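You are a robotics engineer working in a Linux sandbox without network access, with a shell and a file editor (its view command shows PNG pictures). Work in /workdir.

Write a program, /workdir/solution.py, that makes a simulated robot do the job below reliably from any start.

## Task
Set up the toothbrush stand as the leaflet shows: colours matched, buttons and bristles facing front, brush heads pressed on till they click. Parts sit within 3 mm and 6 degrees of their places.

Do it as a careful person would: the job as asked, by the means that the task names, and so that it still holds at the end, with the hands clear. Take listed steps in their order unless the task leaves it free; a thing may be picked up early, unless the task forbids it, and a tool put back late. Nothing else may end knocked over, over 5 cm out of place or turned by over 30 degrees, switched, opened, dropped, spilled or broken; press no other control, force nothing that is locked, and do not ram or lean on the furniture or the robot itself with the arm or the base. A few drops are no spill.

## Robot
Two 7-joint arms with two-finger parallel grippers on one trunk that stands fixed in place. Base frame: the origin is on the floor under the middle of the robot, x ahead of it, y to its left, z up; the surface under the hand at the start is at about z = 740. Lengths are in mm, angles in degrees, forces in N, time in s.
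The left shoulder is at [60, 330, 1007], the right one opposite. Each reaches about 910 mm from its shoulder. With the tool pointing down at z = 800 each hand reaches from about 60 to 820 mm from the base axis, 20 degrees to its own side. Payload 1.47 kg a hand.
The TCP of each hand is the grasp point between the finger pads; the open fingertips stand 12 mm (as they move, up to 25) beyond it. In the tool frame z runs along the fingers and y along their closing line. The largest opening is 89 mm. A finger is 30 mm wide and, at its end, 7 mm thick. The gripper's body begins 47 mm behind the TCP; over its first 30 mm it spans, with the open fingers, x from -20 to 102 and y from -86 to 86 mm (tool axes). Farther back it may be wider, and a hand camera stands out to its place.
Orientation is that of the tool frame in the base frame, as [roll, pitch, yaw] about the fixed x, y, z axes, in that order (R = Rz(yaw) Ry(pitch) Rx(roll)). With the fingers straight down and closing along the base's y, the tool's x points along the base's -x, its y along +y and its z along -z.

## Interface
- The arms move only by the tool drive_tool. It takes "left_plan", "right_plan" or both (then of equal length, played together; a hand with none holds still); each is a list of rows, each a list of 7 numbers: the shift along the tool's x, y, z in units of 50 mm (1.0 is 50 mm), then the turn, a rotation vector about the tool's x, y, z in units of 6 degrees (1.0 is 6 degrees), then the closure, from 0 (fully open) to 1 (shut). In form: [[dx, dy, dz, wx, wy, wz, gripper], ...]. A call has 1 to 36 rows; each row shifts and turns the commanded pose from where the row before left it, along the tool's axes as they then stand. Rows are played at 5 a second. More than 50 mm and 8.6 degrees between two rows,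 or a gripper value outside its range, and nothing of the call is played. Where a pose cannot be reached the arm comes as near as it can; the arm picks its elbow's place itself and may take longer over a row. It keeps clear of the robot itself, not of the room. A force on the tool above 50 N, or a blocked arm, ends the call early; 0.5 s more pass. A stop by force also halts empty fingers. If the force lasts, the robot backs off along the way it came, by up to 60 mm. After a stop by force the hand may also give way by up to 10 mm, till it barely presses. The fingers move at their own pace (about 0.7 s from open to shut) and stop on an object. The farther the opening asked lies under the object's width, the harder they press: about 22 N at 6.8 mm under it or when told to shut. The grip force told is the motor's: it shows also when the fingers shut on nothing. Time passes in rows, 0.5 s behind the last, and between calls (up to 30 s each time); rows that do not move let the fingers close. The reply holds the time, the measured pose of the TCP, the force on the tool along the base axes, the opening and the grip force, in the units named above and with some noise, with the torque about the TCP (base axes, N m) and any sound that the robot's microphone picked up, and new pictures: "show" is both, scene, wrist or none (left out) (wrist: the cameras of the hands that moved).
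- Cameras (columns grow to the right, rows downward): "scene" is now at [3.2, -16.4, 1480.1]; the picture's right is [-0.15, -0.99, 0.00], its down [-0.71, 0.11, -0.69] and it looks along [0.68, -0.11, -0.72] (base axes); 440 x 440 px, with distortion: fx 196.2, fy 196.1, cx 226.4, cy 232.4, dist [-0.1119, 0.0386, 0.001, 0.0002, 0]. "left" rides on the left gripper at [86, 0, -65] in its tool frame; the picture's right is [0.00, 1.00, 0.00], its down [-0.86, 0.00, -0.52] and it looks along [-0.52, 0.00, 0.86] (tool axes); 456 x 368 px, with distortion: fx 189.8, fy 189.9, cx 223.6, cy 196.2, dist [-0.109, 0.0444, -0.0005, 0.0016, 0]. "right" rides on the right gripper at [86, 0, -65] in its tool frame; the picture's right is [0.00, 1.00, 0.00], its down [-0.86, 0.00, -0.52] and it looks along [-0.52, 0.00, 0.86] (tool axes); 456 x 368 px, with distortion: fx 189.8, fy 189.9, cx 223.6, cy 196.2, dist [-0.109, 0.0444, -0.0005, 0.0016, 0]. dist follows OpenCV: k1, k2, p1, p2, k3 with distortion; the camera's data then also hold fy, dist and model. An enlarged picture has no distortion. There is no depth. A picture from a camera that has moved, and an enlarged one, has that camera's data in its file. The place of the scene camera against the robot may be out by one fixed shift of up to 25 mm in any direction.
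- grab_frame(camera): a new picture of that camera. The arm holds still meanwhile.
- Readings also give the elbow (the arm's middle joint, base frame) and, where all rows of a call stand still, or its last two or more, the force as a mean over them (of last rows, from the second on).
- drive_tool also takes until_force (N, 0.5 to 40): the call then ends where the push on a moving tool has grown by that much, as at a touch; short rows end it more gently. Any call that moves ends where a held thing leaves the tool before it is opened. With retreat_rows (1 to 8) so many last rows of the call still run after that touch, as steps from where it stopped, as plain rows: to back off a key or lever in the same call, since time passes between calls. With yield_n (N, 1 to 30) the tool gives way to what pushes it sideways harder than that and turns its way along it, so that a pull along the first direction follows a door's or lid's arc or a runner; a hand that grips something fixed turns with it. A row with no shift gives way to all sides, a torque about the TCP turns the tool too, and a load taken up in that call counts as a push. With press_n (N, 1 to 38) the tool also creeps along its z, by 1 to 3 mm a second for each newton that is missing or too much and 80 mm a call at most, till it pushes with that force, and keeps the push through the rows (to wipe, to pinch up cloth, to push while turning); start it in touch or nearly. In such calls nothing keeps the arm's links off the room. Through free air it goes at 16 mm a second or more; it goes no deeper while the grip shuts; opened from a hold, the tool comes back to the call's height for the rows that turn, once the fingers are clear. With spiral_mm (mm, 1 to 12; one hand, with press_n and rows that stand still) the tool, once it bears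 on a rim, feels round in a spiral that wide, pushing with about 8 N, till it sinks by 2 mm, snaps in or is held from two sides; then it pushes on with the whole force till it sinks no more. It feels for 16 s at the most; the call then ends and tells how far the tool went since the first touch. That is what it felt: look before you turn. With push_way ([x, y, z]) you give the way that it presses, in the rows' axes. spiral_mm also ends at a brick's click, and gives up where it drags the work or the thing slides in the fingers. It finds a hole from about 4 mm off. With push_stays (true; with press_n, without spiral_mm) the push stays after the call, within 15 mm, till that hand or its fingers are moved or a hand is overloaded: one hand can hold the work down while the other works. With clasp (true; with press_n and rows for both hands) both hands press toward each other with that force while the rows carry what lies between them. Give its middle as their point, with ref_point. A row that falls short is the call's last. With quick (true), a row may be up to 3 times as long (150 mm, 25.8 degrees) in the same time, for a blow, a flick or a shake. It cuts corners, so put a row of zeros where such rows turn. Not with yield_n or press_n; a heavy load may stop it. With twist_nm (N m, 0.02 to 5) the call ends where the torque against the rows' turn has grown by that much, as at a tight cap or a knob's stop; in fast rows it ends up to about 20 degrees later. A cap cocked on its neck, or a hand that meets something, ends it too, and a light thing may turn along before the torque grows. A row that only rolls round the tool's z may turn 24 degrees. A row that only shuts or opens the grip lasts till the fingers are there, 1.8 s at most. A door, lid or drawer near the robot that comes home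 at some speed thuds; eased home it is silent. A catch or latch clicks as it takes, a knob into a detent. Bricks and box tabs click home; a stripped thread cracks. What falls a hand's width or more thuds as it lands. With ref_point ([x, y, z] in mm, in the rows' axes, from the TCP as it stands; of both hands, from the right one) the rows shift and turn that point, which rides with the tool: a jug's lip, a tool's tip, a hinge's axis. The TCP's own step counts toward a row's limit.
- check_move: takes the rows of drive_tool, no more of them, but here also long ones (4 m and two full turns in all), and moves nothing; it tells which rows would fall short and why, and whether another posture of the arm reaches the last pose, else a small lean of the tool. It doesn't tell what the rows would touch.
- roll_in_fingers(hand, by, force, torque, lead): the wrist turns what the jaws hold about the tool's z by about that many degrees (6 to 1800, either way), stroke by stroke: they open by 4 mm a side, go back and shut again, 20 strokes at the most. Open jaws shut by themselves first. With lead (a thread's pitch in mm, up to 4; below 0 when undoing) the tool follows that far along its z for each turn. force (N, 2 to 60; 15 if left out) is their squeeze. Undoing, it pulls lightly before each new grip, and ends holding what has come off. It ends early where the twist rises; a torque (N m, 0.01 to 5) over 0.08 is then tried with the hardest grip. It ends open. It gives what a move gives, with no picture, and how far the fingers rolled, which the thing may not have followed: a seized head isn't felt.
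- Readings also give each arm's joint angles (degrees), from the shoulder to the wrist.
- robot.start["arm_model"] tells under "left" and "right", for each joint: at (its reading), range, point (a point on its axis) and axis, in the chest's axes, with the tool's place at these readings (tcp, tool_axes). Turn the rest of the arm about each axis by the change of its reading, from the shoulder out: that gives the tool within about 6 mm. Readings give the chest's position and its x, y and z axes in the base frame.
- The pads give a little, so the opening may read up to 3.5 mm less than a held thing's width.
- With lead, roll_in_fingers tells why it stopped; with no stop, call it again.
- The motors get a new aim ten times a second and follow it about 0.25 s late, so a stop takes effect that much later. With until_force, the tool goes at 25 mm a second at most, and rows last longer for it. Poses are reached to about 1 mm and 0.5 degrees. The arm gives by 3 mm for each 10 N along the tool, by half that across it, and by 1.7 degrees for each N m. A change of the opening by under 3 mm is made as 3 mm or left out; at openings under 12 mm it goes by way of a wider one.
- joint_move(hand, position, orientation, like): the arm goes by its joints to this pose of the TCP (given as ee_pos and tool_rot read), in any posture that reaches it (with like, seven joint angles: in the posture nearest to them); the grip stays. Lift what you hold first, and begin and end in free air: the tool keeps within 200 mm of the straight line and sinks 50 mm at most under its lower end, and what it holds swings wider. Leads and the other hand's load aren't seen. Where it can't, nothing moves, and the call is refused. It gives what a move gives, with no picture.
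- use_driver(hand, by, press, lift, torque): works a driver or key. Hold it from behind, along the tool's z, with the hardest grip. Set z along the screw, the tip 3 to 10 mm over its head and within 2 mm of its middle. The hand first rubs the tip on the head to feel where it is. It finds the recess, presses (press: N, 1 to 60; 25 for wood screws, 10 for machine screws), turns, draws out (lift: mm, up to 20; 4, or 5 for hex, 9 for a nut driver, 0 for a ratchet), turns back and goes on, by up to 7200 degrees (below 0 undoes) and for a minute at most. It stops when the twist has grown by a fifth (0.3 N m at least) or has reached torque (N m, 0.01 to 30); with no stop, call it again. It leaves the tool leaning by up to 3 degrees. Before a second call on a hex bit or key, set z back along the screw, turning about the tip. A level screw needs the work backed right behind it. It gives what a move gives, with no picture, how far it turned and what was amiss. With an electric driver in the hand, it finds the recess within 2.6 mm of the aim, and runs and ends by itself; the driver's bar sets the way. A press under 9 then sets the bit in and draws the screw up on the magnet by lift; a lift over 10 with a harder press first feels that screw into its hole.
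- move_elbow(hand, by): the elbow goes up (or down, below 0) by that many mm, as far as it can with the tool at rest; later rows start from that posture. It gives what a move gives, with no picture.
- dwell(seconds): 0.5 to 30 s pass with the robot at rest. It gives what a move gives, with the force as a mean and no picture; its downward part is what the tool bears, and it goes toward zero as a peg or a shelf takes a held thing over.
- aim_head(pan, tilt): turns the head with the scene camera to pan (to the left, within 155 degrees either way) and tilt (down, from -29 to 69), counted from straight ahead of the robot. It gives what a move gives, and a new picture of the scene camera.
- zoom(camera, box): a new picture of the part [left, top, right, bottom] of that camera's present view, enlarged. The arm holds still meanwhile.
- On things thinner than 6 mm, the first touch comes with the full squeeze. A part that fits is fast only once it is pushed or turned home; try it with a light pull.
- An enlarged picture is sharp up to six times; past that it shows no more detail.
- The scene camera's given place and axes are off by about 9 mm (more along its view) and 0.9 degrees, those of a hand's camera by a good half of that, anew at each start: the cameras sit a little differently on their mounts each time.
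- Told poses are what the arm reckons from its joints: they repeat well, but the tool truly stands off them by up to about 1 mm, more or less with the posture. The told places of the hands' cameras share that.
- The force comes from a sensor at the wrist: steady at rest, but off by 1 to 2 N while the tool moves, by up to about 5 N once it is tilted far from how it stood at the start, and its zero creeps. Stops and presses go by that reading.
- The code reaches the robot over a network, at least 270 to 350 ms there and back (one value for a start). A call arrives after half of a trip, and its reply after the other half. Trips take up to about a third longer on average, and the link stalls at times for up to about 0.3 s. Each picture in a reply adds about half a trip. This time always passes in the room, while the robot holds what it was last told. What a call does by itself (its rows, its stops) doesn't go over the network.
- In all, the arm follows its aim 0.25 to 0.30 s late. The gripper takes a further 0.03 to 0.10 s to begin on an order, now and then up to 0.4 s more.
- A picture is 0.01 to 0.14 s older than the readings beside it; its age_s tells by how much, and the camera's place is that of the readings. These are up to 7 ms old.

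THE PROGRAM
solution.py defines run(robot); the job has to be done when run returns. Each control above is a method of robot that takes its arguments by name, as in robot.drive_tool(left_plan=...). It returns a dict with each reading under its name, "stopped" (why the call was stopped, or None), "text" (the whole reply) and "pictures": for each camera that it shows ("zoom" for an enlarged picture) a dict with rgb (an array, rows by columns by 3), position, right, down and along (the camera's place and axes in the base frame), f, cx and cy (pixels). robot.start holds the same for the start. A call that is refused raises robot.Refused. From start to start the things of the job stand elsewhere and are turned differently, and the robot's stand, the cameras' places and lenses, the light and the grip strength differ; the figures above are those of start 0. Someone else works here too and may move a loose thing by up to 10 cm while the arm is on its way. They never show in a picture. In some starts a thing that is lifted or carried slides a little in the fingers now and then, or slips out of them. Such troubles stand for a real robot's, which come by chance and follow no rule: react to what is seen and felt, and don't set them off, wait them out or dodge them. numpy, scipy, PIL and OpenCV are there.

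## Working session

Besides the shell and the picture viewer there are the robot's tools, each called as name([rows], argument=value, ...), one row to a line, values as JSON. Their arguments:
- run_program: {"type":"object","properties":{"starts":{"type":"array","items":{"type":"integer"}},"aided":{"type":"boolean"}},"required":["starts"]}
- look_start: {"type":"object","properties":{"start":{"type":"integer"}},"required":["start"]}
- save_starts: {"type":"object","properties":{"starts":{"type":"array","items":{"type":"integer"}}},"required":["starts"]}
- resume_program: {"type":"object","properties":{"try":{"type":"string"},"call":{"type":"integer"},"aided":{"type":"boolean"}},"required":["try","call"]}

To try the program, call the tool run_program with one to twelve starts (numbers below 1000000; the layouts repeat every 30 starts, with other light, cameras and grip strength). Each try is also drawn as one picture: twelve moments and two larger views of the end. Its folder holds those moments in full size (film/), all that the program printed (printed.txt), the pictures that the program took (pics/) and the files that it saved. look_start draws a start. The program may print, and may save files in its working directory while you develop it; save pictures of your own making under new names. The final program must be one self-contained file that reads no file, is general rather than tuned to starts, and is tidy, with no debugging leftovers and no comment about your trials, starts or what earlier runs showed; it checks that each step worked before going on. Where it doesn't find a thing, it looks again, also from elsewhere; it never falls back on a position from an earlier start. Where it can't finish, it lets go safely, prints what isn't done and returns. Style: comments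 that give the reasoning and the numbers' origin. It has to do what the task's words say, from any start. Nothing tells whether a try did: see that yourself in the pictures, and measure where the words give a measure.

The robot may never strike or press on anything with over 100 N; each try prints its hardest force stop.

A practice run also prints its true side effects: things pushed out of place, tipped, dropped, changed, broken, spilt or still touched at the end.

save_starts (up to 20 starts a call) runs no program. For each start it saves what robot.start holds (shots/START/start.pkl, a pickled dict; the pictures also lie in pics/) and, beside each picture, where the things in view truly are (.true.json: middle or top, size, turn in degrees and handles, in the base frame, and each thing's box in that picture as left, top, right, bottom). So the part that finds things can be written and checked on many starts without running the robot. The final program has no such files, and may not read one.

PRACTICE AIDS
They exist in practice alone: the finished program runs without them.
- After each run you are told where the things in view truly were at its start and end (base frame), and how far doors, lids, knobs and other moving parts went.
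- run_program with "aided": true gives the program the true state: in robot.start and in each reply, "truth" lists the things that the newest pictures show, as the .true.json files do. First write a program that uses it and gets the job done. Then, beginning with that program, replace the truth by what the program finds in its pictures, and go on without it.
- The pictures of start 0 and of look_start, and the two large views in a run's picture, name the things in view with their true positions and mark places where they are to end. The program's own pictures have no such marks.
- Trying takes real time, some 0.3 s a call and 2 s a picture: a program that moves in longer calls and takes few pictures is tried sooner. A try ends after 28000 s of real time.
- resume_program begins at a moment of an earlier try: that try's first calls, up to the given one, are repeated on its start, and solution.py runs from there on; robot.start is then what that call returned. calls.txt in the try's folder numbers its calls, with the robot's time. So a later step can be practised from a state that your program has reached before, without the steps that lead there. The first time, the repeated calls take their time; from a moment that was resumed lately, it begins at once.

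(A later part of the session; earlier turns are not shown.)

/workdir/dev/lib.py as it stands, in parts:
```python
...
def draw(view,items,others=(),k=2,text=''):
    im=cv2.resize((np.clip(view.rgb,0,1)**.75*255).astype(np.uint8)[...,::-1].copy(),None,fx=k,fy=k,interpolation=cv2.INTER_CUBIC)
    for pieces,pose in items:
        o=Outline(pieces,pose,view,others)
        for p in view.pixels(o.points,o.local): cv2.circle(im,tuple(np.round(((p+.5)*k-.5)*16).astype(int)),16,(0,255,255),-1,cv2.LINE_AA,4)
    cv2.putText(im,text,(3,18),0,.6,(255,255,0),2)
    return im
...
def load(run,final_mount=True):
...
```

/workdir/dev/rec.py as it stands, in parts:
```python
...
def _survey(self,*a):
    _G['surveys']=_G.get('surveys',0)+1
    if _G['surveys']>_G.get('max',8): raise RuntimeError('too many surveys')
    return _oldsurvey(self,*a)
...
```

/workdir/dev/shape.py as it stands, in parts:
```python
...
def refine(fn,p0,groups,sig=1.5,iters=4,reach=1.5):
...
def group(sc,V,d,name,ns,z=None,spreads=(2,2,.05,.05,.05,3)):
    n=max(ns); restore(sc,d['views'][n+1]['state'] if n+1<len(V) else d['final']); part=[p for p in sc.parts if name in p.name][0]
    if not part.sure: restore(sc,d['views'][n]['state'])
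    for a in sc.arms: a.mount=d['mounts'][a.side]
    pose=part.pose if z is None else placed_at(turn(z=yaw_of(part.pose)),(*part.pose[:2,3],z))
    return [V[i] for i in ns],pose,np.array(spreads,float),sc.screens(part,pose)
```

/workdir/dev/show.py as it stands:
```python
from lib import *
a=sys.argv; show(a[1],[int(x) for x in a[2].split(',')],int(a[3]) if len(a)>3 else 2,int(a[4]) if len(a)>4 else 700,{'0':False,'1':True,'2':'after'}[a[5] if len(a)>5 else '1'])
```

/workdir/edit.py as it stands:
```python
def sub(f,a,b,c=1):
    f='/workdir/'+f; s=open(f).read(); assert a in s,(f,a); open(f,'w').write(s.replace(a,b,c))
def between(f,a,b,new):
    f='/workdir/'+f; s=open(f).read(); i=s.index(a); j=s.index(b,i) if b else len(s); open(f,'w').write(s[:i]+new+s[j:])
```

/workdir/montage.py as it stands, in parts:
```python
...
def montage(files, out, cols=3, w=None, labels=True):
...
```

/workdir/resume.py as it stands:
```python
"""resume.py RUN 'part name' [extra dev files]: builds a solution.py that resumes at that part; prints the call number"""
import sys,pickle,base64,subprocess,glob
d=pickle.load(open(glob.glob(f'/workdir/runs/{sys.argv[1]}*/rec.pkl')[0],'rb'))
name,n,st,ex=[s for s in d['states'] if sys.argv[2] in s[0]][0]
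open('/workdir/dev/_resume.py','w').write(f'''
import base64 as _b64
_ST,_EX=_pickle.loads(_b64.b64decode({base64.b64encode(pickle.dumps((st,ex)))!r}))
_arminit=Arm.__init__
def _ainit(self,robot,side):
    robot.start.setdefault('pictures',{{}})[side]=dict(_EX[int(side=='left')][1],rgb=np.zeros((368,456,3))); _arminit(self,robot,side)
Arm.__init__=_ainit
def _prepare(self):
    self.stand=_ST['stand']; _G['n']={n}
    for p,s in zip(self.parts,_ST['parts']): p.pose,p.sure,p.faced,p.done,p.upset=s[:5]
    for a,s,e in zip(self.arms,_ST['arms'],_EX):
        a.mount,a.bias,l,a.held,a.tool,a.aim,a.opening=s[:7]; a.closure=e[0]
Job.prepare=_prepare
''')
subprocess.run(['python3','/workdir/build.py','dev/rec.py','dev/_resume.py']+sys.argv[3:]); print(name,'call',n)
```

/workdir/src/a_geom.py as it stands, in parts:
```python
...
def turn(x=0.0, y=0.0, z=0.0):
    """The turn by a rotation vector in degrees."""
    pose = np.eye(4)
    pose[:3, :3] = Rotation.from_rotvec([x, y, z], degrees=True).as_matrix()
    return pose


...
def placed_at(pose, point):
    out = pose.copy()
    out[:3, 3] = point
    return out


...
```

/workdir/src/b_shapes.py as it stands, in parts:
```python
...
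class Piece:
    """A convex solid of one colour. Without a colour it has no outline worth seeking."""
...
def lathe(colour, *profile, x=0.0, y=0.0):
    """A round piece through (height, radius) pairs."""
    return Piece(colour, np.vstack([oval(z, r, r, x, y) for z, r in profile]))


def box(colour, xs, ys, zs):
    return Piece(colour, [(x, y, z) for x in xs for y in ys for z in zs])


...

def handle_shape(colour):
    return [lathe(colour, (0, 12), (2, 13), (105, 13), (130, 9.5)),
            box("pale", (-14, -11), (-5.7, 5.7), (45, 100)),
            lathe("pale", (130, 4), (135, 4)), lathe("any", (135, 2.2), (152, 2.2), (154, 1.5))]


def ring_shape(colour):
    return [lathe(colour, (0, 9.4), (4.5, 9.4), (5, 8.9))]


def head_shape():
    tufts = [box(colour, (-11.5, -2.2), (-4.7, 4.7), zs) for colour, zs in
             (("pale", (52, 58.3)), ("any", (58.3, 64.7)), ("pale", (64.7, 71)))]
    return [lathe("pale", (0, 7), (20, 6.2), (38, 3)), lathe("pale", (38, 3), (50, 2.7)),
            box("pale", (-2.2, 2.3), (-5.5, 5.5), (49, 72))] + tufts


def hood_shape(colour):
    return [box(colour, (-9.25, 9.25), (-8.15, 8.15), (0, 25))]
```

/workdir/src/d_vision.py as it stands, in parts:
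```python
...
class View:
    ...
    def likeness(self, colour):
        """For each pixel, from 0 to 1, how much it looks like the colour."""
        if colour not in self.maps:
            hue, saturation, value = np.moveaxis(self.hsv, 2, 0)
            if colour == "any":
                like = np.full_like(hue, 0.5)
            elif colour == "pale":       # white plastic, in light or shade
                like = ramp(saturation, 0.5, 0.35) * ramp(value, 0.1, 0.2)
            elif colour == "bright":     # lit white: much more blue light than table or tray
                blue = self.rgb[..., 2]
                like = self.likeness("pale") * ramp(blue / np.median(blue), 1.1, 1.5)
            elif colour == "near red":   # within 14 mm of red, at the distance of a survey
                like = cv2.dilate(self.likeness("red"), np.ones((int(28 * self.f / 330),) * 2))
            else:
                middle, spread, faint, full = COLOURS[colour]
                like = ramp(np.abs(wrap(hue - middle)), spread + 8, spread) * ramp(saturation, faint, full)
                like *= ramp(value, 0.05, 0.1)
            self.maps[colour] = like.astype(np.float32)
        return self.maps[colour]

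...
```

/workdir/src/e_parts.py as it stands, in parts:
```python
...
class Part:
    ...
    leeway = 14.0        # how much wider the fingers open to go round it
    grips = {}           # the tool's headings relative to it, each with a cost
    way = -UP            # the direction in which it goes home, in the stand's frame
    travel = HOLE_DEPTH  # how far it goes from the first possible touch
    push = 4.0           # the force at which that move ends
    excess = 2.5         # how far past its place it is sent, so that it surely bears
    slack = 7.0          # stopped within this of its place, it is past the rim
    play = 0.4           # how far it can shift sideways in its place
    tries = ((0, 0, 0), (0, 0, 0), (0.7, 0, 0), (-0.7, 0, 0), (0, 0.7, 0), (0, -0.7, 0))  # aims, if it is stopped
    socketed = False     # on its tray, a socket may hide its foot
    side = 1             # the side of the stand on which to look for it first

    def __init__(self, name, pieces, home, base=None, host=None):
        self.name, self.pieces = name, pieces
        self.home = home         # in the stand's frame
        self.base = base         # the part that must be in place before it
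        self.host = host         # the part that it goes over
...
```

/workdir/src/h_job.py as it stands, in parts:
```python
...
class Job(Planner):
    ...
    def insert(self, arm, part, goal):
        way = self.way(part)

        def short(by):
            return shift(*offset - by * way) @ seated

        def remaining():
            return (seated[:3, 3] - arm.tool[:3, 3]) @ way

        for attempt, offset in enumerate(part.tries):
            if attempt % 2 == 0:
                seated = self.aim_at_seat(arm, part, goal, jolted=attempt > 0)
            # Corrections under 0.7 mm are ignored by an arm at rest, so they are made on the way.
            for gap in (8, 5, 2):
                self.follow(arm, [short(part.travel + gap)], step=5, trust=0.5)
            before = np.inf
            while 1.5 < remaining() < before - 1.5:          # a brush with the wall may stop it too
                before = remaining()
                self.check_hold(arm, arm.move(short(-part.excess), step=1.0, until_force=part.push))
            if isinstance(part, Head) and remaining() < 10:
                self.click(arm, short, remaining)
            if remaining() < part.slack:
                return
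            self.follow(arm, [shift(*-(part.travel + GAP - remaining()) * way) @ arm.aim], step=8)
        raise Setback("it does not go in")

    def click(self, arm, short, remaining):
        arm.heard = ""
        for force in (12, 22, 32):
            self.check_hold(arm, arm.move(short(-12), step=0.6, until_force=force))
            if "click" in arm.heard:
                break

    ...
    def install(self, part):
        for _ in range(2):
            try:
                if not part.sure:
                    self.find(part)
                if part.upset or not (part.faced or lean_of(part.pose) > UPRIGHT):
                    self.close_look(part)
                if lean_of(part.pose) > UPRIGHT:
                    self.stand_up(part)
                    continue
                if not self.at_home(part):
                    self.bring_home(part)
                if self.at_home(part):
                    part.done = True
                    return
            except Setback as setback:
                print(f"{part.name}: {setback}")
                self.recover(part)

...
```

```bash
cd /workdir && cut -c1-160 runs/015_start3/log.txt | awk '/> install green handle$/{p=1} /> install pink handle$/{p=0} /> install green name/{p=1} /> install pink name/{p=0} p' | grep -v "> \|drive . 1 " ; grep -h "at_home True" runs/015_start3/log.txt | cut -c1-140
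```

```text
  < at_home False off seat [ 88.38 442.09 -18.66  -0.    -0.    30.3 ] | off home [ 88.38 442.09 -18.66  -0.    -0.    30.3 ] 
    # 154 t 286.4 drive r 17  [ 350.2 -451.1 1080.1] F [-0.4  0.  -0.1] w 69.6  
  < plan (left,[  0.     0.   115.85 -31.26 177.27   0.  ],[427.21  43.87 763.     0.    -0.    -0.11])  
    # 157 t 289.6 drive l 8  [517.  485.1 945.1] F [ 0.   0.3 -0.2] w 40.3  
      view 36 call 158
    < all_in_place True  
      # 159 t 292.6 drive l 8  [ 349.3  449.7 1080. ] F [ 0.1  0.4 -0.4] w 40.3  
      # 160 t 294.2 joint l 0  [ 349.9  450.  1079.7] F [-0.3  0.5 -0.3] w 40.3  
    # 162 t 297.1 drive l 8  [516.7 486.4 940.3] F [-0.1  0.7 -0.1] w 40.3  
    view 37 call 163
      fit [-0.57 -0.03  0.12 -0.    0.    4.  ] 0.90
    < confirm True pose [515.97 485.47 744.48  -0.    -0.01  34.19] yaw 34.2 mine-true [0.55 0.19 0.48] dyaw 4.2 tilt 0 
    < ground None pose [516.18 485.7  744.    -0.    -0.    34.48] yaw 34.5 mine-true [0.76 0.42 0.  ] dyaw 4.5 tilt 0 
  < approach True  
    # 165 t 303.4 drive l 19 {'until_force': 4} [516.  486.2 859.4] F [-0.3  0.5 -0.2] w 40.3  
    # 166 t 304.8 drive l 2  [516.  486.  859.6] F [0.  0.4 0.2] w 25.9  
  < pick None held [  0.14  -0.01 115.6  -31.28 177.26   0.01] 
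  # 168 t 311.0 drive l 23  [427.8  43.5 908.9] F [-0.2  0.7 -1.4] w 25.9  
      view 38 call 169
        fit [-0.53  0.76 -1.16  0.08  0.14 -0.26] 0.39
        fit [-0.55  0.78  3.69  0.08  0.15 -0.28] 0.41
        fit [-0.33  0.87 -1.91  0.1   0.05 -0.43] 0.29
        fit [-0.31  0.91 -0.15  0.12  0.04 -0.35] 0.34
        fit [ 1.69  1.37 -0.12  0.46 -1.07 -0.21] 0.33
        fit [-6.85 -2.28  2.2  -1.68  3.93 -0.95] 0.45
        fit [ 4.77  2.74 -1.19  1.   -2.54 -0.02] 0.31
        fit [-0.61 -0.55 -1.14 -0.34  0.2  -1.16] 0.30
      < in_hand None held [  0.14  -0.01 115.6  -31.28 177.26   0.01] mine-true [1.25 0.41 0.3 ] dyaw 4.9 tilt 0 
      fit [-0.37 -0.22  0.    0.   -0.   -0.  ] 0.98
    < aim_at_seat [426.96  43.7  878.6  -31.1  177.29   0.01]  
    # 173 t 320.4 drive l 23 {'until_force': 4.0} [427.   43.7 878.5] F [-0.2  0.5  0.2] w 25.9 stopped in row 23  
    # 174 t 321.8 drive l 2  [427.   43.7 878.5] F [-0.1  0.5  0. ] w 40.0  
    # 175 t 323.8 drive l 6  [426.9  43.9 958.7] F [-0.3  0.7 -0.3] w 40.0  
    view 39 call 176
      fit [-0.01  0.1  -0.51 -0.18  0.46 -0.25] 0.74
    < confirm True pose [426.93  43.55 762.4   -0.28   0.43  -0.37] yaw -0.4 mine-true [ 1.01  0.93 -0.6 ] dyaw 4.6 tilt 0 
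  < at_home True off seat [-0.27 -0.32 -0.6  -0.28  0.43 -0.25] | off home [-0.27 -0.32 -0.6  -0.28  0.43 -0.25] 
  < at_home False off seat [-112.81  362.29 -141.04    0.28   -0.43    0.37] | off home [-111.56  362.42 -142.59   -0.      0.      0.11] 
  < plan (left,[   1.57    2.71   24.78   86.48 -149.79    6.05],[427.9   44.19 892.39  -0.48   0.24 -60.37])  
    # 219 t 399.1 drive l 22  [318.1 409.6 944.1] F [ 0.5  0.  -0.4] w 32.8  
      view 48 call 220
    < all_in_place True  
    # 222 t 402.0 drive l 6  [317.7 408.9 799.7] F [ 0.4  0.  -0.3] w 32.8  
    view 49 call 223
      fit [-0.45 -0.55  0.39  0.   -0.   -0.  ] 0.96
    < confirm True pose [315.9  405.95 750.8    0.     0.    -0.  ] yaw -0.0 mine-true [ 0.9   0.95 -0.7 ] dyaw -0.0 tilt 0 
    < ground None pose [315.84 405.85 751.     0.     0.    -0.  ] yaw -0.0 mine-true [ 0.84  0.85 -0.5 ] dyaw -0.0 tilt 0 
  < approach True  
    # 225 t 405.5 drive l 5 {'until_force': 4} [317.5 408.5 775.9] F [ 0.4 -0.2 -0.1] w 32.8  
    # 226 t 406.9 drive l 2  [317.4 408.3 776. ] F [-0.6  0.  -0.4] w 19.2  
  < pick None held [ -0.74  -0.01  25.16 -86.29 149.49  -6.  ] 
  # 228 t 413.8 drive l 16  [432.   43.9 953.6] F [ 0.   0.3 -0.8] w 19.2  
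      view 50 call 229
        fit [-0.39  0.3   1.52  0.02 -0.01  0.  ] 0.62
        fit [-0.35  0.31  6.34  0.05 -0.    0.  ] 0.62
        fit [-0.34  0.33 11.19  0.08 -0.01  0.  ] 0.58
        fit [ 0.08 -0.11 -1.68 -0.03 -0.01  0.  ] 0.25
        fit [-0.05  0.69  3.6   5.02 -2.89 -0.04] 0.58
        fit [ 0.01  0.83  1.58  1.88 -1.07 -0.02] 0.65
        fit [-0.12 -0.06 -1.03 -0.73  0.43  0.01] 0.12
        fit [ 1.49  2.83  6.89  5.92 -3.41 -0.05] 0.64
      < in_hand None held [ -0.58   0.48  23.65 -86.28 149.48  -6.02] mine-true [ 0.98  0.34 -0.36] dyaw -0.3 tilt 11 
      fit [-0.26  0.06 -0.01  0.03 -0.01  0.  ] 0.92
    < aim_at_seat [ 430.62   43.7   915.85   -0.56 -171.26    0.05]  
    # 230 t 415.6 drive l 2  [430.8  43.6 947.9] F [ 0.1  0.3 -0.8] w 19.2  
    # 233 t 423.7 drive l 29 {'until_force': 3.0} [430.1  44.  917.8] F [ 0.   0.2 -0.4] w 19.2 stopped in row 26  
    # 234 t 425.2 drive l 5 {'until_force': 3.0} [430.4  43.7 917.7] F [-0.2  0.5 -0.4] w 19.2 stopped in row 3  
    # 235 t 426.6 drive l 2  [429.3  43.7 917.9] F [ 0.2  0.5 -0.9] w 35.5  
    # 236 t 427.8 drive l 2  [429.8  43.8 943.6] F [-0.1  0.3 -1. ] w 35.5  
    view 51 call 237
      fit [-0.24  0.09 -1.26  0.08 -0.2  -0.  ] 0.75
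    < confirm True pose [427.31  44.36 892.98  -0.64   0.01 -60.24] yaw -60.2 mine-true [ 1.33  0.38 -0.52] dyaw -2.2 tilt 0 
  < at_home True off seat [ -0.3    0.17   0.59  -0.2   -0.24 -59.88] | off home [  0.12   0.49  -0.02  -0.64   0.01 -60.13] 
< install None  cpu 3.3
  < at_home True off seat [ 0.47 -0.33 -0.11  0.09  0.16 -0.18] | off home [ 0.47 -0.33 -0.11  0.09  0.16 -0.18] 
  < at_home True off seat [-0.36  0.28  1.05 -0.87 -0.09 -0.36] | off home [-0.36  0.28  1.05 -0.87 -0.09 -0.36] 
  < at_home True off seat [-0.07 -0.39 -0.13 -0.42  0.27 30.01] | off home [-0.07 -0.39 -0.13 -0.42  0.27 30.01] 
  < at_home True off seat [-0.19 -0.18  0.    0.39 -0.36 30.31] | off home [-0.19 -0.18  0.    0.39 -0.36 30.31] 
  < at_home True off seat [-0.27 -0.32 -0.6  -0.28  0.43 -0.25] | off home [-0.27 -0.32 -0.6  -0.28  0.43 -0.25] 
  < at_home True off seat [-0.19 -0.19 -0.15 -0.19  0.21 -4.13] | off home [-0.19 -0.19 -0.15 -0.19  0.21 -4.13] 
  < at_home True off seat [-0.72  0.9  -0.68  0.37  0.15 -0.31] | off home [-0.72  0.9  -0.68  0.37  0.15 -0.31] 
  < at_home True off seat [ -0.3    0.17   0.59  -0.2   -0.24 -59.88] | off home [  0.12   0.49  -0.02  -0.64   0.01 -60.13] 
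  < at_home True off seat [  0.1   -0.47   0.97   0.41  -0.11 -60.27] | off home [  0.11  -0.43   0.81   0.15  -0.02 -64.39] 
  < at_home True off seat [  0.61  -0.47   0.94   0.38  -0.01 -14.34] | off home [  0.31   0.41   0.25   0.77   0.17 -14.72] 
```

```bash
cd /workdir && cut -c1-200 runs/015_start3/log.txt | awk '/> install green handle.s/{p=1} p' | head -75 | grep -v "> \|drive . 1 "; grep -c heard runs/015_start3/log.txt
```

```text
  < at_home False off seat [  18.11  282.57 -151.63    0.28   -0.41   -0.15] | off home [  18.67  282.16 -153.62    0.02    0.01   -0.4 ] 
  < plan (left,[ -2.     0.    72.88 180.    -0.    -0.  ],[427.65  44.2  897.39  -0.25   0.42  -0.36])  
    # 293 t 521.2 drive l 9  [444.5 326.  957.5] F [ 0.1  0.1 -0.2] w 24.3  
      view 61 call 294
    < all_in_place True  
    # 296 t 523.9 drive l 5  [444.5 325.7 859.8] F [ 0.   0.3 -0.3] w 24.3  
    view 62 call 297
      fit [ 0.31  0.3  -0.93  0.    0.   -0.16] 0.86
    < confirm True pose [446.74 326.28 743.45   0.03   0.01  -0.67] yaw -0.7 mine-true [ 1.5   0.29 -0.55] dyaw -0.7 tilt 0 
    < ground None pose [447.07 326.27 744.     0.04   0.01  -0.74] yaw -0.7 mine-true [ 1.82  0.27 -0.  ] dyaw -0.7 tilt 0 
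  < approach True  
    # 299 t 528.5 drive l 10 {'until_force': 4} [444.9 326.6 816.2] F [ 0.2  0.2 -0.4] w 24.3  
    # 300 t 530.1 drive l 2  [445.  326.3 816.5] F [ 0.3 -0.9 -0.5] w 10.9  
  < pick None held [   2.07   -0.04   72.5  -179.96    0.1    -0.01] 
  # 302 t 537.8 drive l 20  [ 426.5   44.6 1001.3] F [ 0.1  0.4 -0.4] w 10.9  
      view 63 call 303
        fit [ 0.02  1.01 -0.12  0.11  0.    0.  ] 0.71
        fit [-0.09  0.99  4.73  0.1   0.02 -0.  ] 0.69
        fit [-0.15  1.48  3.71  0.07  0.05  0.02] 0.58
        fit [-0.21  1.55  5.22  0.18  0.07  0.02] 0.52
        fit [-2.07  0.78  1.74  0.05  2.28  0.01] 0.57
        fit [ 6.47  1.12  0.38  0.12 -6.36 -0.03] 0.69
        fit [-1.57  1.05  1.21  0.02  1.51  0.01] 0.35
        fit [ 3.02  1.61  2.49  0.18 -2.93  0.03] 0.65
      < in_hand None held [   2.09   -1.05   72.62 -179.86    0.1    -0.02] mine-true [ 1.03  0.31 -0.32] dyaw -0.2 tilt 1 
      fit [-1.3   0.38  0.01  0.05  0.    0.  ] 0.92
    < aim_at_seat [424.78  43.86 970.05 179.65  -0.67  -0.64]  
    # 307 t 544.7 drive l 24 {'until_force': 3.0} [425.8  43.5 982.3] F [0.2 0.2 0. ] w 10.9 stopped in row 12  
    # 308 t 546.2 drive l 15 {'until_force': 3.0} [425.1  44.  982.7] F [ 0.1  0.2 -0.1] w 10.9 stopped in row 3  
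    # 309 t 547.6 drive l 3  [ 424.9   44.2 1001.8] F [ 0.   0.6 -0.6] w 10.9  
    # 313 t 553.8 drive l 24 {'until_force': 3.0} [424.9  43.5 982.7] F [0.4 0.2 0. ] w 10.9 stopped in row 11  
    # 314 t 555.4 drive l 16 {'until_force': 3.0} [424.4  43.7 983. ] F [ 0.1  0.2 -0.1] w 10.9 stopped in row 4  
    # 315 t 556.8 drive l 3  [ 424.7   43.9 1001.5] F [ 0.   0.4 -0.5] w 10.9  
      view 64 call 316
        fit [-0.26 -0.07 -0.72 -0.24  0.12 -0.  ] 0.69
        fit [-2.33  0.24  0.62 -0.05  2.03  0.01] 0.72
        fit [-3.77  0.44  2.98  0.1   2.97  0.02] 0.68
        fit [-6.33  0.68  4.36  0.27  4.72  0.03] 0.70
        fit [-8.06 -0.04  1.13 -0.22  7.64  0.04] 0.71
        fit [ 5.95  0.18 -1.08 -0.08 -5.38 -0.01] 0.69
        fit [-0.94  0.51 -0.86  0.11  0.76  0.  ] 0.55
        fit [ 2.36  0.62  0.55  0.22 -1.95  0.03] 0.68
      < in_hand None held [  1.83  -0.99  73.34 179.9   -0.09   0.2 ] mine-true [ 1.17  0.76 -0.84] dyaw -0.4 tilt 0 
      fit [-1.54  0.07  0.01  0.07 -0.01 -0.  ] 0.93
    < aim_at_seat [423.33  43.43 970.78 179.97  -0.67  -0.45]  
    # 320 t 563.9 drive l 24 {'until_force': 3.0} [424.8  43.4 982.6] F [0.2 0.1 0.4] w 10.9 stopped in row 12  
    # 321 t 565.5 drive l 15 {'until_force': 3.0} [424.8  43.4 982.6] F [0.  0.3 0. ] w 10.9 stopped in row 4  
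    # 322 t 566.9 drive l 3  [ 424.3   43.4 1001.8] F [ 0.2  0.3 -0.7] w 10.9  
    # 326 t 572.0 drive l 24 {'until_force': 3.0} [422.3  42.8 989.2] F [0.2 0.4 0.3] w 10.9 stopped in row 6  
0
```

```bash
cd /workdir/dev; python3 show.py 015_start3 37,38,39,50,62,63 3 660 1
```

```text
(no output)
```

View /workdir/tmp/t.png

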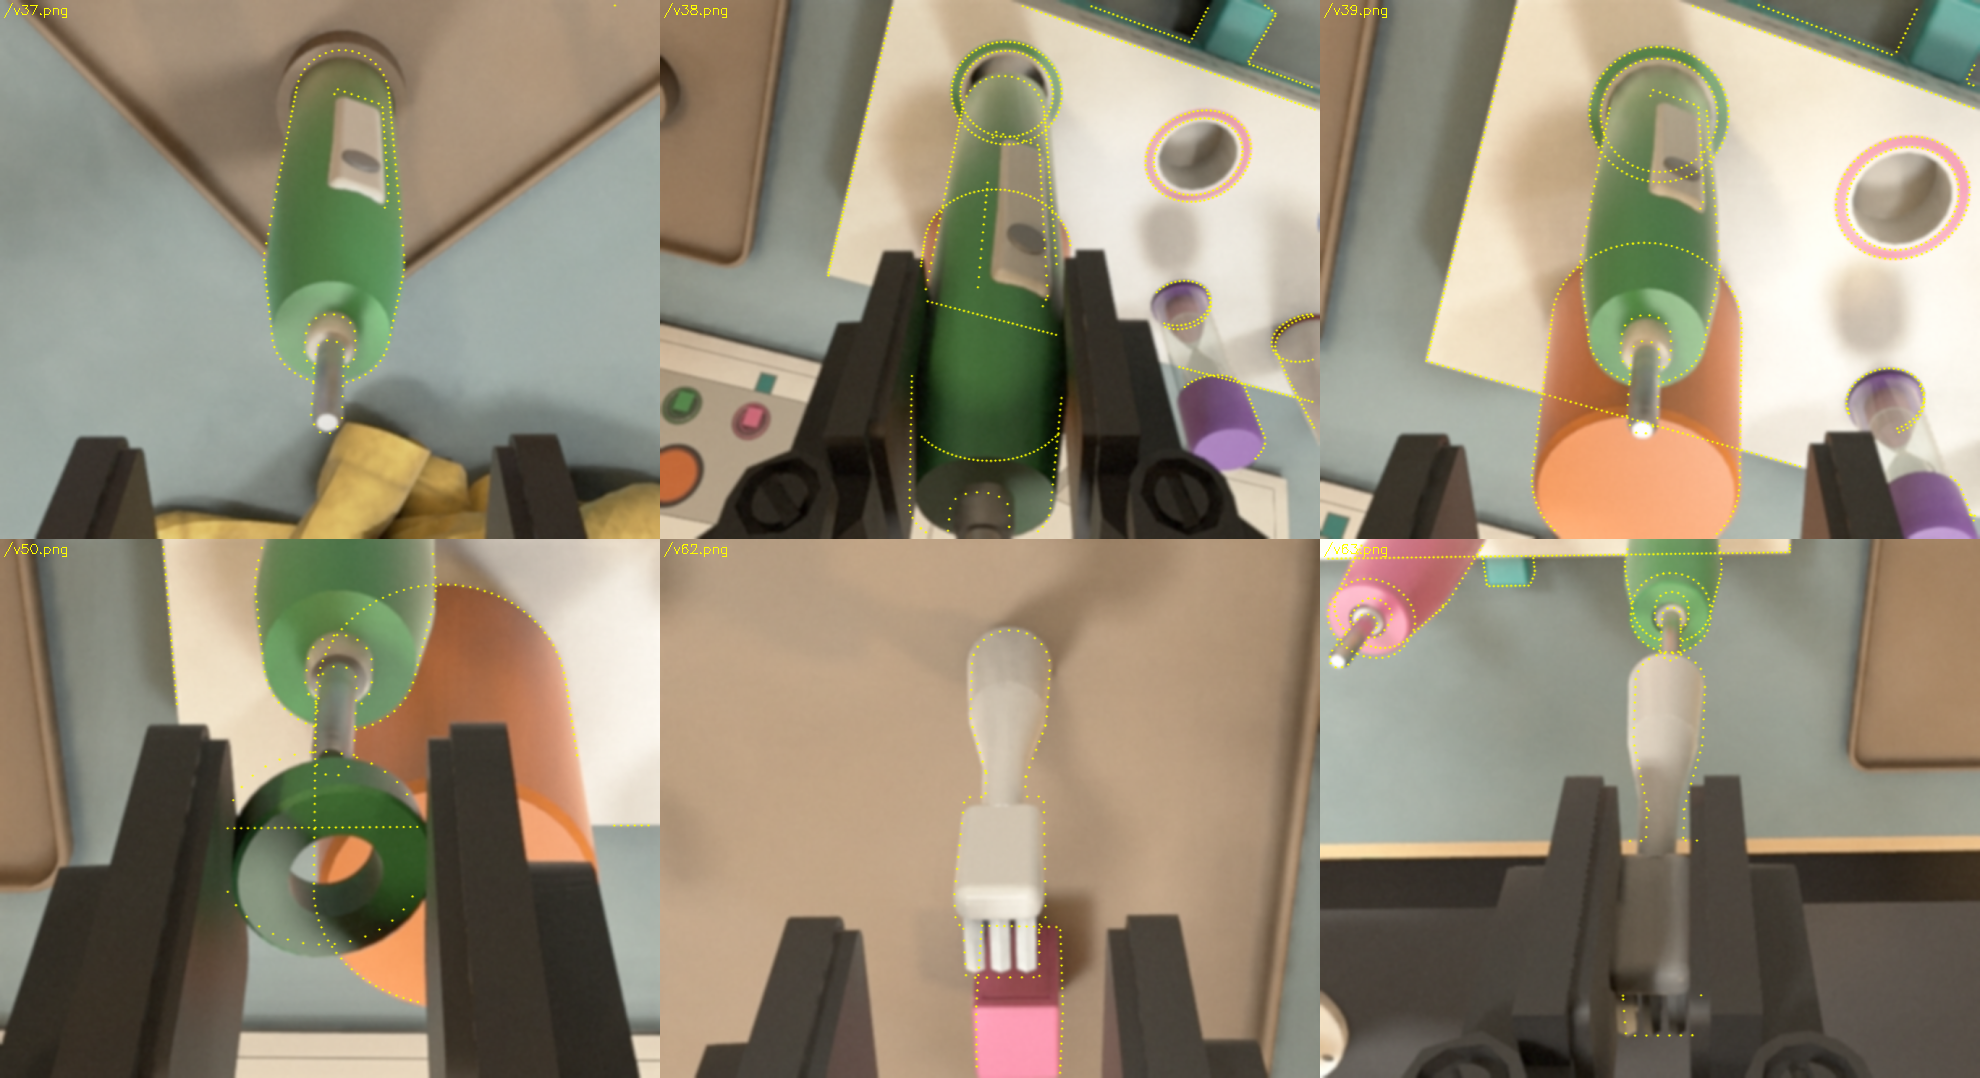

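```bash
cd /workdir && grep "install \|view" runs/015_start3/log.txt | grep -v "^<" | sed 's/ call.*//' | tr -s ' \n' ' ' | cut -c300-1500; cat > dev/s2.py <<'EOF'
from shape import *
sc,V,d=load('015_start3')
def G(name,ns,z,yaw=None,sp=(2,2,.05,.05,.05,.3)):
    g=list(group(sc,V,d,name,ns,z,sp))
    if yaw is not None: g[1]=placed_at(turn(z=yaw),g[1][:3,3])
    return g
def handle(c):
    def f(p):
        x=-np.sqrt(13**2-p[0]**2)-.1
        panel=Piece("pale",[(xx,s*y,z) for s in(-1,1) for xx,y,zs in((x,p[0],(p[1],p[2])),(-p[3],p[4],(p[1]+p[5],p[2]-p[5]))) for z in zs])
        return [lathe(c,(0,12),(2,p[6]),(p[7],p[6]),(p[8],p[9])),panel,lathe("pale",(p[8],p[10]),(p[11],p[10])),lathe("any",(p[11],p[12]),(p[13]-2,p[12]),(p[13],p[14]))]
    return f
ims=[]
for c,ns,yaw in (('green',[6,7,8,36,37],30),('pink',[6,7,8,40,41],15),('blue',[6,7,8,44,45],-25)):
    g=G(c+' handle',ns[:-1],744,yaw); g[0]=[V[i] for i in ns]
    p,poses=refine(handle(c),[5.5,49,100,14,4.7,.7,13,105,130,9.5,4,135,2.2,154,1.5],[g],sig=1)
    ims.append(draw(V[ns[-1]],[(handle(c)(p),poses[0])],g[3],k=3)[100:900,420:950])
montage(ims,'../tmp/t.png',3,600)
EOF
cd dev; python3 s2.py
```

```text
view 31 > install beaker view 32 view 33 view 34 view 35 > install green handle view 36 view 37 view 38 view 39 > install pink handle view 40 view 41 view 42 view 43 > install blue handle view 44 view 45 view 46 view 47 > install green name ring view 48 view 49 view 50 view 51 > install pink name ring view 52 view 53 view 54 view 55 > install blue name ring view 56 view 57 view 58 view 59 view 60 > install green handle's brush head view 61 view 62 view 63 view 64 view 65 view 66 view 67 view 68 view 69 view 70 view 71 view 72 view 73 view 74 > install pink handle's brush head view 75 view 76 view 77 view 78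 view 79 view 80 view 81 view 82 view 83 view 84 view 85 view 86 view 87 view 88 view 89 view 90 view 91 > install blue handle's brush head view 92 view 93 view 94 view 95 view 96 view 97 view 98 view 99 view 100 view 101 view 102 view 103 view 104 view 105 > install green hood view 106 view 107 view 108 view 109 view 110 view 111 view 112 view 113 view 114 view 115 view 116 view 117 view 118 view 119 view 120 view 121 
params [  5.37  49.19  99.81  13.86   4.76   0.73  13.   104.37 129.9    9.55   3.94 135.15   2.08 153.83   1.51] rms 0.64
  moved [-0.23  0.12 -0.    0.02  0.01 -0.04]
params [  5.31  49.22  99.95  14.     4.43   0.85  13.33 104.   129.91   9.56   3.88 134.78   2.09 153.91   1.37] rms 0.7
  moved [-0.02  0.08 -0.    0.01  0.02  0.01]
params [  5.55  49.02 100.1   13.85   4.11   0.72  12.83 104.84 130.44   9.55   3.9  135.32   2.03 154.06   1.59] rms 0.63
  moved [-0.11  0.07  0.    0.05 -0.    0.01]
```

View /workdir/tmp/t.png

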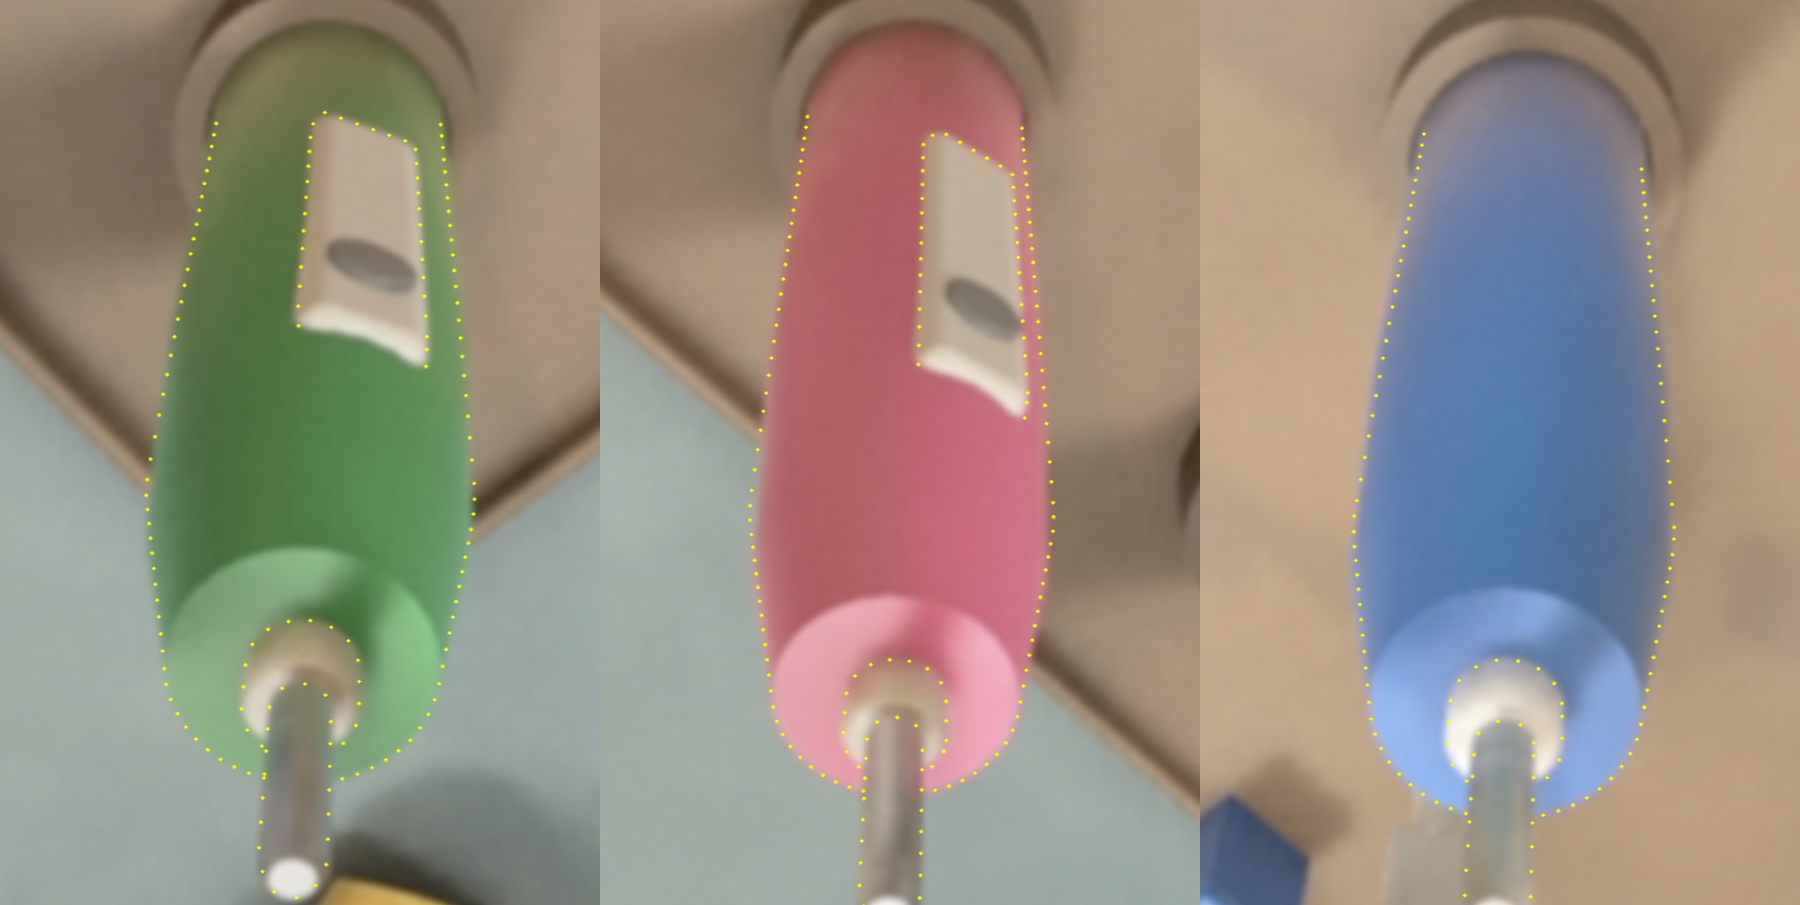

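```bash
cd /workdir && cat > dev/s3.py <<'EOF'
from shape import *
sc,V,d=load('015_start3')
def G(name,ns,z,yaw=None,sp=(2,2,.05,.05,.05,.3),extra=[]):
    g=list(group(sc,V,d,name,ns,z,sp)); g[0]=g[0]+[V[i] for i in extra]
    if yaw is not None: g[1]=placed_at(turn(z=yaw),g[1][:3,3])
    return g
def head(p):
    tufts=[box(c,(-p[10],-p[6]),(-p[11],p[11]),zs) for c,zs in (("pale",(p[12],58.3)),("any",(58.3,64.7)),("pale",(64.7,p[13])))]
    r=p[14]
    plate=Piece("pale",[(x,s*y,z) for s in (-1,1) for x in (-p[6],p[7]) for y,z in ((p[8]-r,p[9]),(p[8],p[9]+r),(p[8],72-r),(p[8]-r,72))])
    return [lathe("pale",(0,p[0]),(p[1],p[2]),(p[3],p[4])),lathe("pale",(p[3],p[4]),(50,p[5])),plate]+tufts
gs=[G("green handle's",[6,7,8,61],744,0,extra=[62]),G("pink handle's",[6,7,8,75],744,0,extra=[76]),G("blue handle's",[6,7,8,92],744,0,extra=[93]),G("green handle's",[68,69],740,None,(2,2,.05,.05,.05,3),extra=[70])]
p,poses=refine(head,[7,20,6.2,38,3,2.7,2.2,2.3,5.5,49,11.5,4.7,52,71,.8],gs,sig=1)
ims=[draw(V[n],[(head(p),poses[g])],gs[g][3],k=3)[100:950,420:950] for g,n in ((0,62),(3,70))]
def ring(p): return [lathe(c,(0,p[0]),(5-p[1],p[0]),(5,p[0]-p[1]))]
for c,n in (('green',48),('pink',52),('blue',56)):
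    refine(ring,[9.4,.5],[G(c+' name',[6,7,8,n],751,0,extra=[n+1])])
c='green'
def hood(p): return [box(c,(-p[0],p[0]),(-p[1],p[1]),(0,p[2]))]
g=G('green hood',[6,7,8,106],744,0,extra=[107]); p,poses=refine(hood,[9.25,8.15,25],[g])
ims.append(draw(V[107],[(hood(p),poses[0])],g[3],k=3)[100:950,420:950])
montage(ims,'../tmp/t.png',3,560)
EOF
cd dev; python3 s3.py
```

```text
params [ 7.49 20.    6.33 37.75  2.87  2.99  1.82  2.17  5.21 51.02 11.    4.43 52.14 70.4   1.68] rms 0.67
  moved [-0.1   0.29  0.    0.   -0.    0.01]
  moved [-0.29  0.77  0.   -0.01  0.   -0.07]
  moved [-0.4   0.83  0.   -0.01  0.   -0.22]
  moved [-0.02  0.1  -0.   -0.05  0.    1.77]
params [9.28 0.24] rms 0.72
  moved [-0.48 -0.68 -0.    0.   -0.   -0.  ]
params [9.44 0.36] rms 0.5
  moved [-0.49 -1.08 -0.    0.    0.   -0.  ]
params [ 7.61 -1.49] rms 0.72
  moved [ 0.17  0.03 -0.   -0.   -0.    0.  ]
params [ 9.27  8.02 24.51] rms 0.66
  moved [-1.63  1.33 -0.   -0.01  0.    0.16]
```

View /workdir/tmp/t.png

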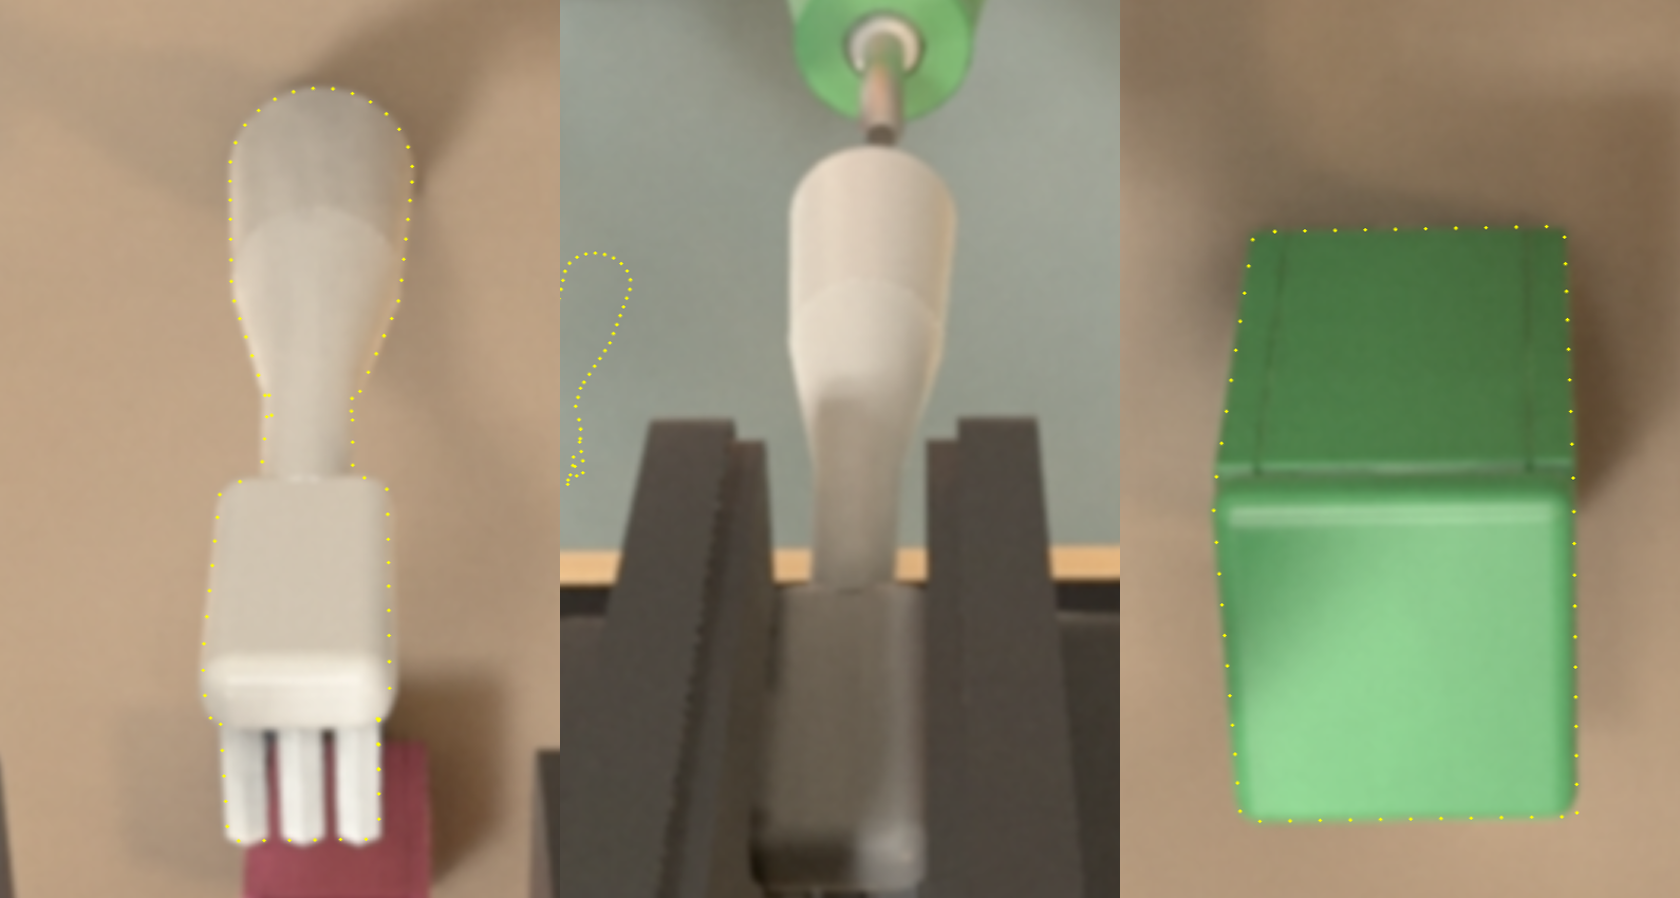

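```bash
cd /workdir && python3 - <<'EOF'
from edit import *
f='src/b_shapes.py'
between(f,'def handle_shape','def ring_shape','''def handle_shape(colour):
    panel = [(x, side * y, z) for side in (-1, 1) for x, y, zs in ((-11.9, 5.4, (49, 100)), (-13.9, 4.5, (50, 99)))
             for z in zs]
    return [lathe(colour, (0, 12), (2, 13), (104.5, 13), (130, 9.55)), Piece("white", panel),
            lathe("white", (130, 3.9), (135, 3.9)), lathe("any", (135, 2.1), (152, 2.1), (154, 1.5))]


''')
between(f,'def head_shape',None,'''def head_shape():
    tufts = [box(colour, (-11, -1.9), (-4.45, 4.45), zs) for colour, zs in
             (("pale", (52, 58.3)), ("any", (58.3, 64.7)), ("pale", (64.7, 70.5)))]
    return [lathe("pale", (0, 7.4), (20, 6.3), (38, 2.9)), lathe("pale", (38, 2.9), (52, 2.9)),
            box("pale", (-1.9, 2.2), (-5.25, 5.25), (51.5, 71.8))] + tufts


def hood_shape(colour):
    return [box(colour, (-9.3, 9.3), (-8.05, 8.05), (0, 24.8))]
''')
f='src/d_vision.py'
sub(f,'''elif colour == "pale":       # white''','''elif colour in ("pale", "white"):        # white''')
f='src/h_job.py'
sub(f,"remaining() < 10:","remaining() < 15:")
sub(f,"for force in (12, 22, 32):","for force in (8, 14, 20, 26, 32):")
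sub(f,"short(-12), step=0.6","short(-10), step=0.6")
sub('src/e_parts.py',"tries = ((0, 0, 0), (0, 0, 0), (0.7","tries = ((0, 0, 0), (0, 0, 0))#, (0.7")
sub('src/h_job.py','for _ in range(2):','for _ in range(1):')
sub('dev/rec.py',"_G.get('max',8)","_G.get('max',3)")
EOF
python3 resume.py 015 "green handle's"
```

```text
green handle's brush head call 290
```

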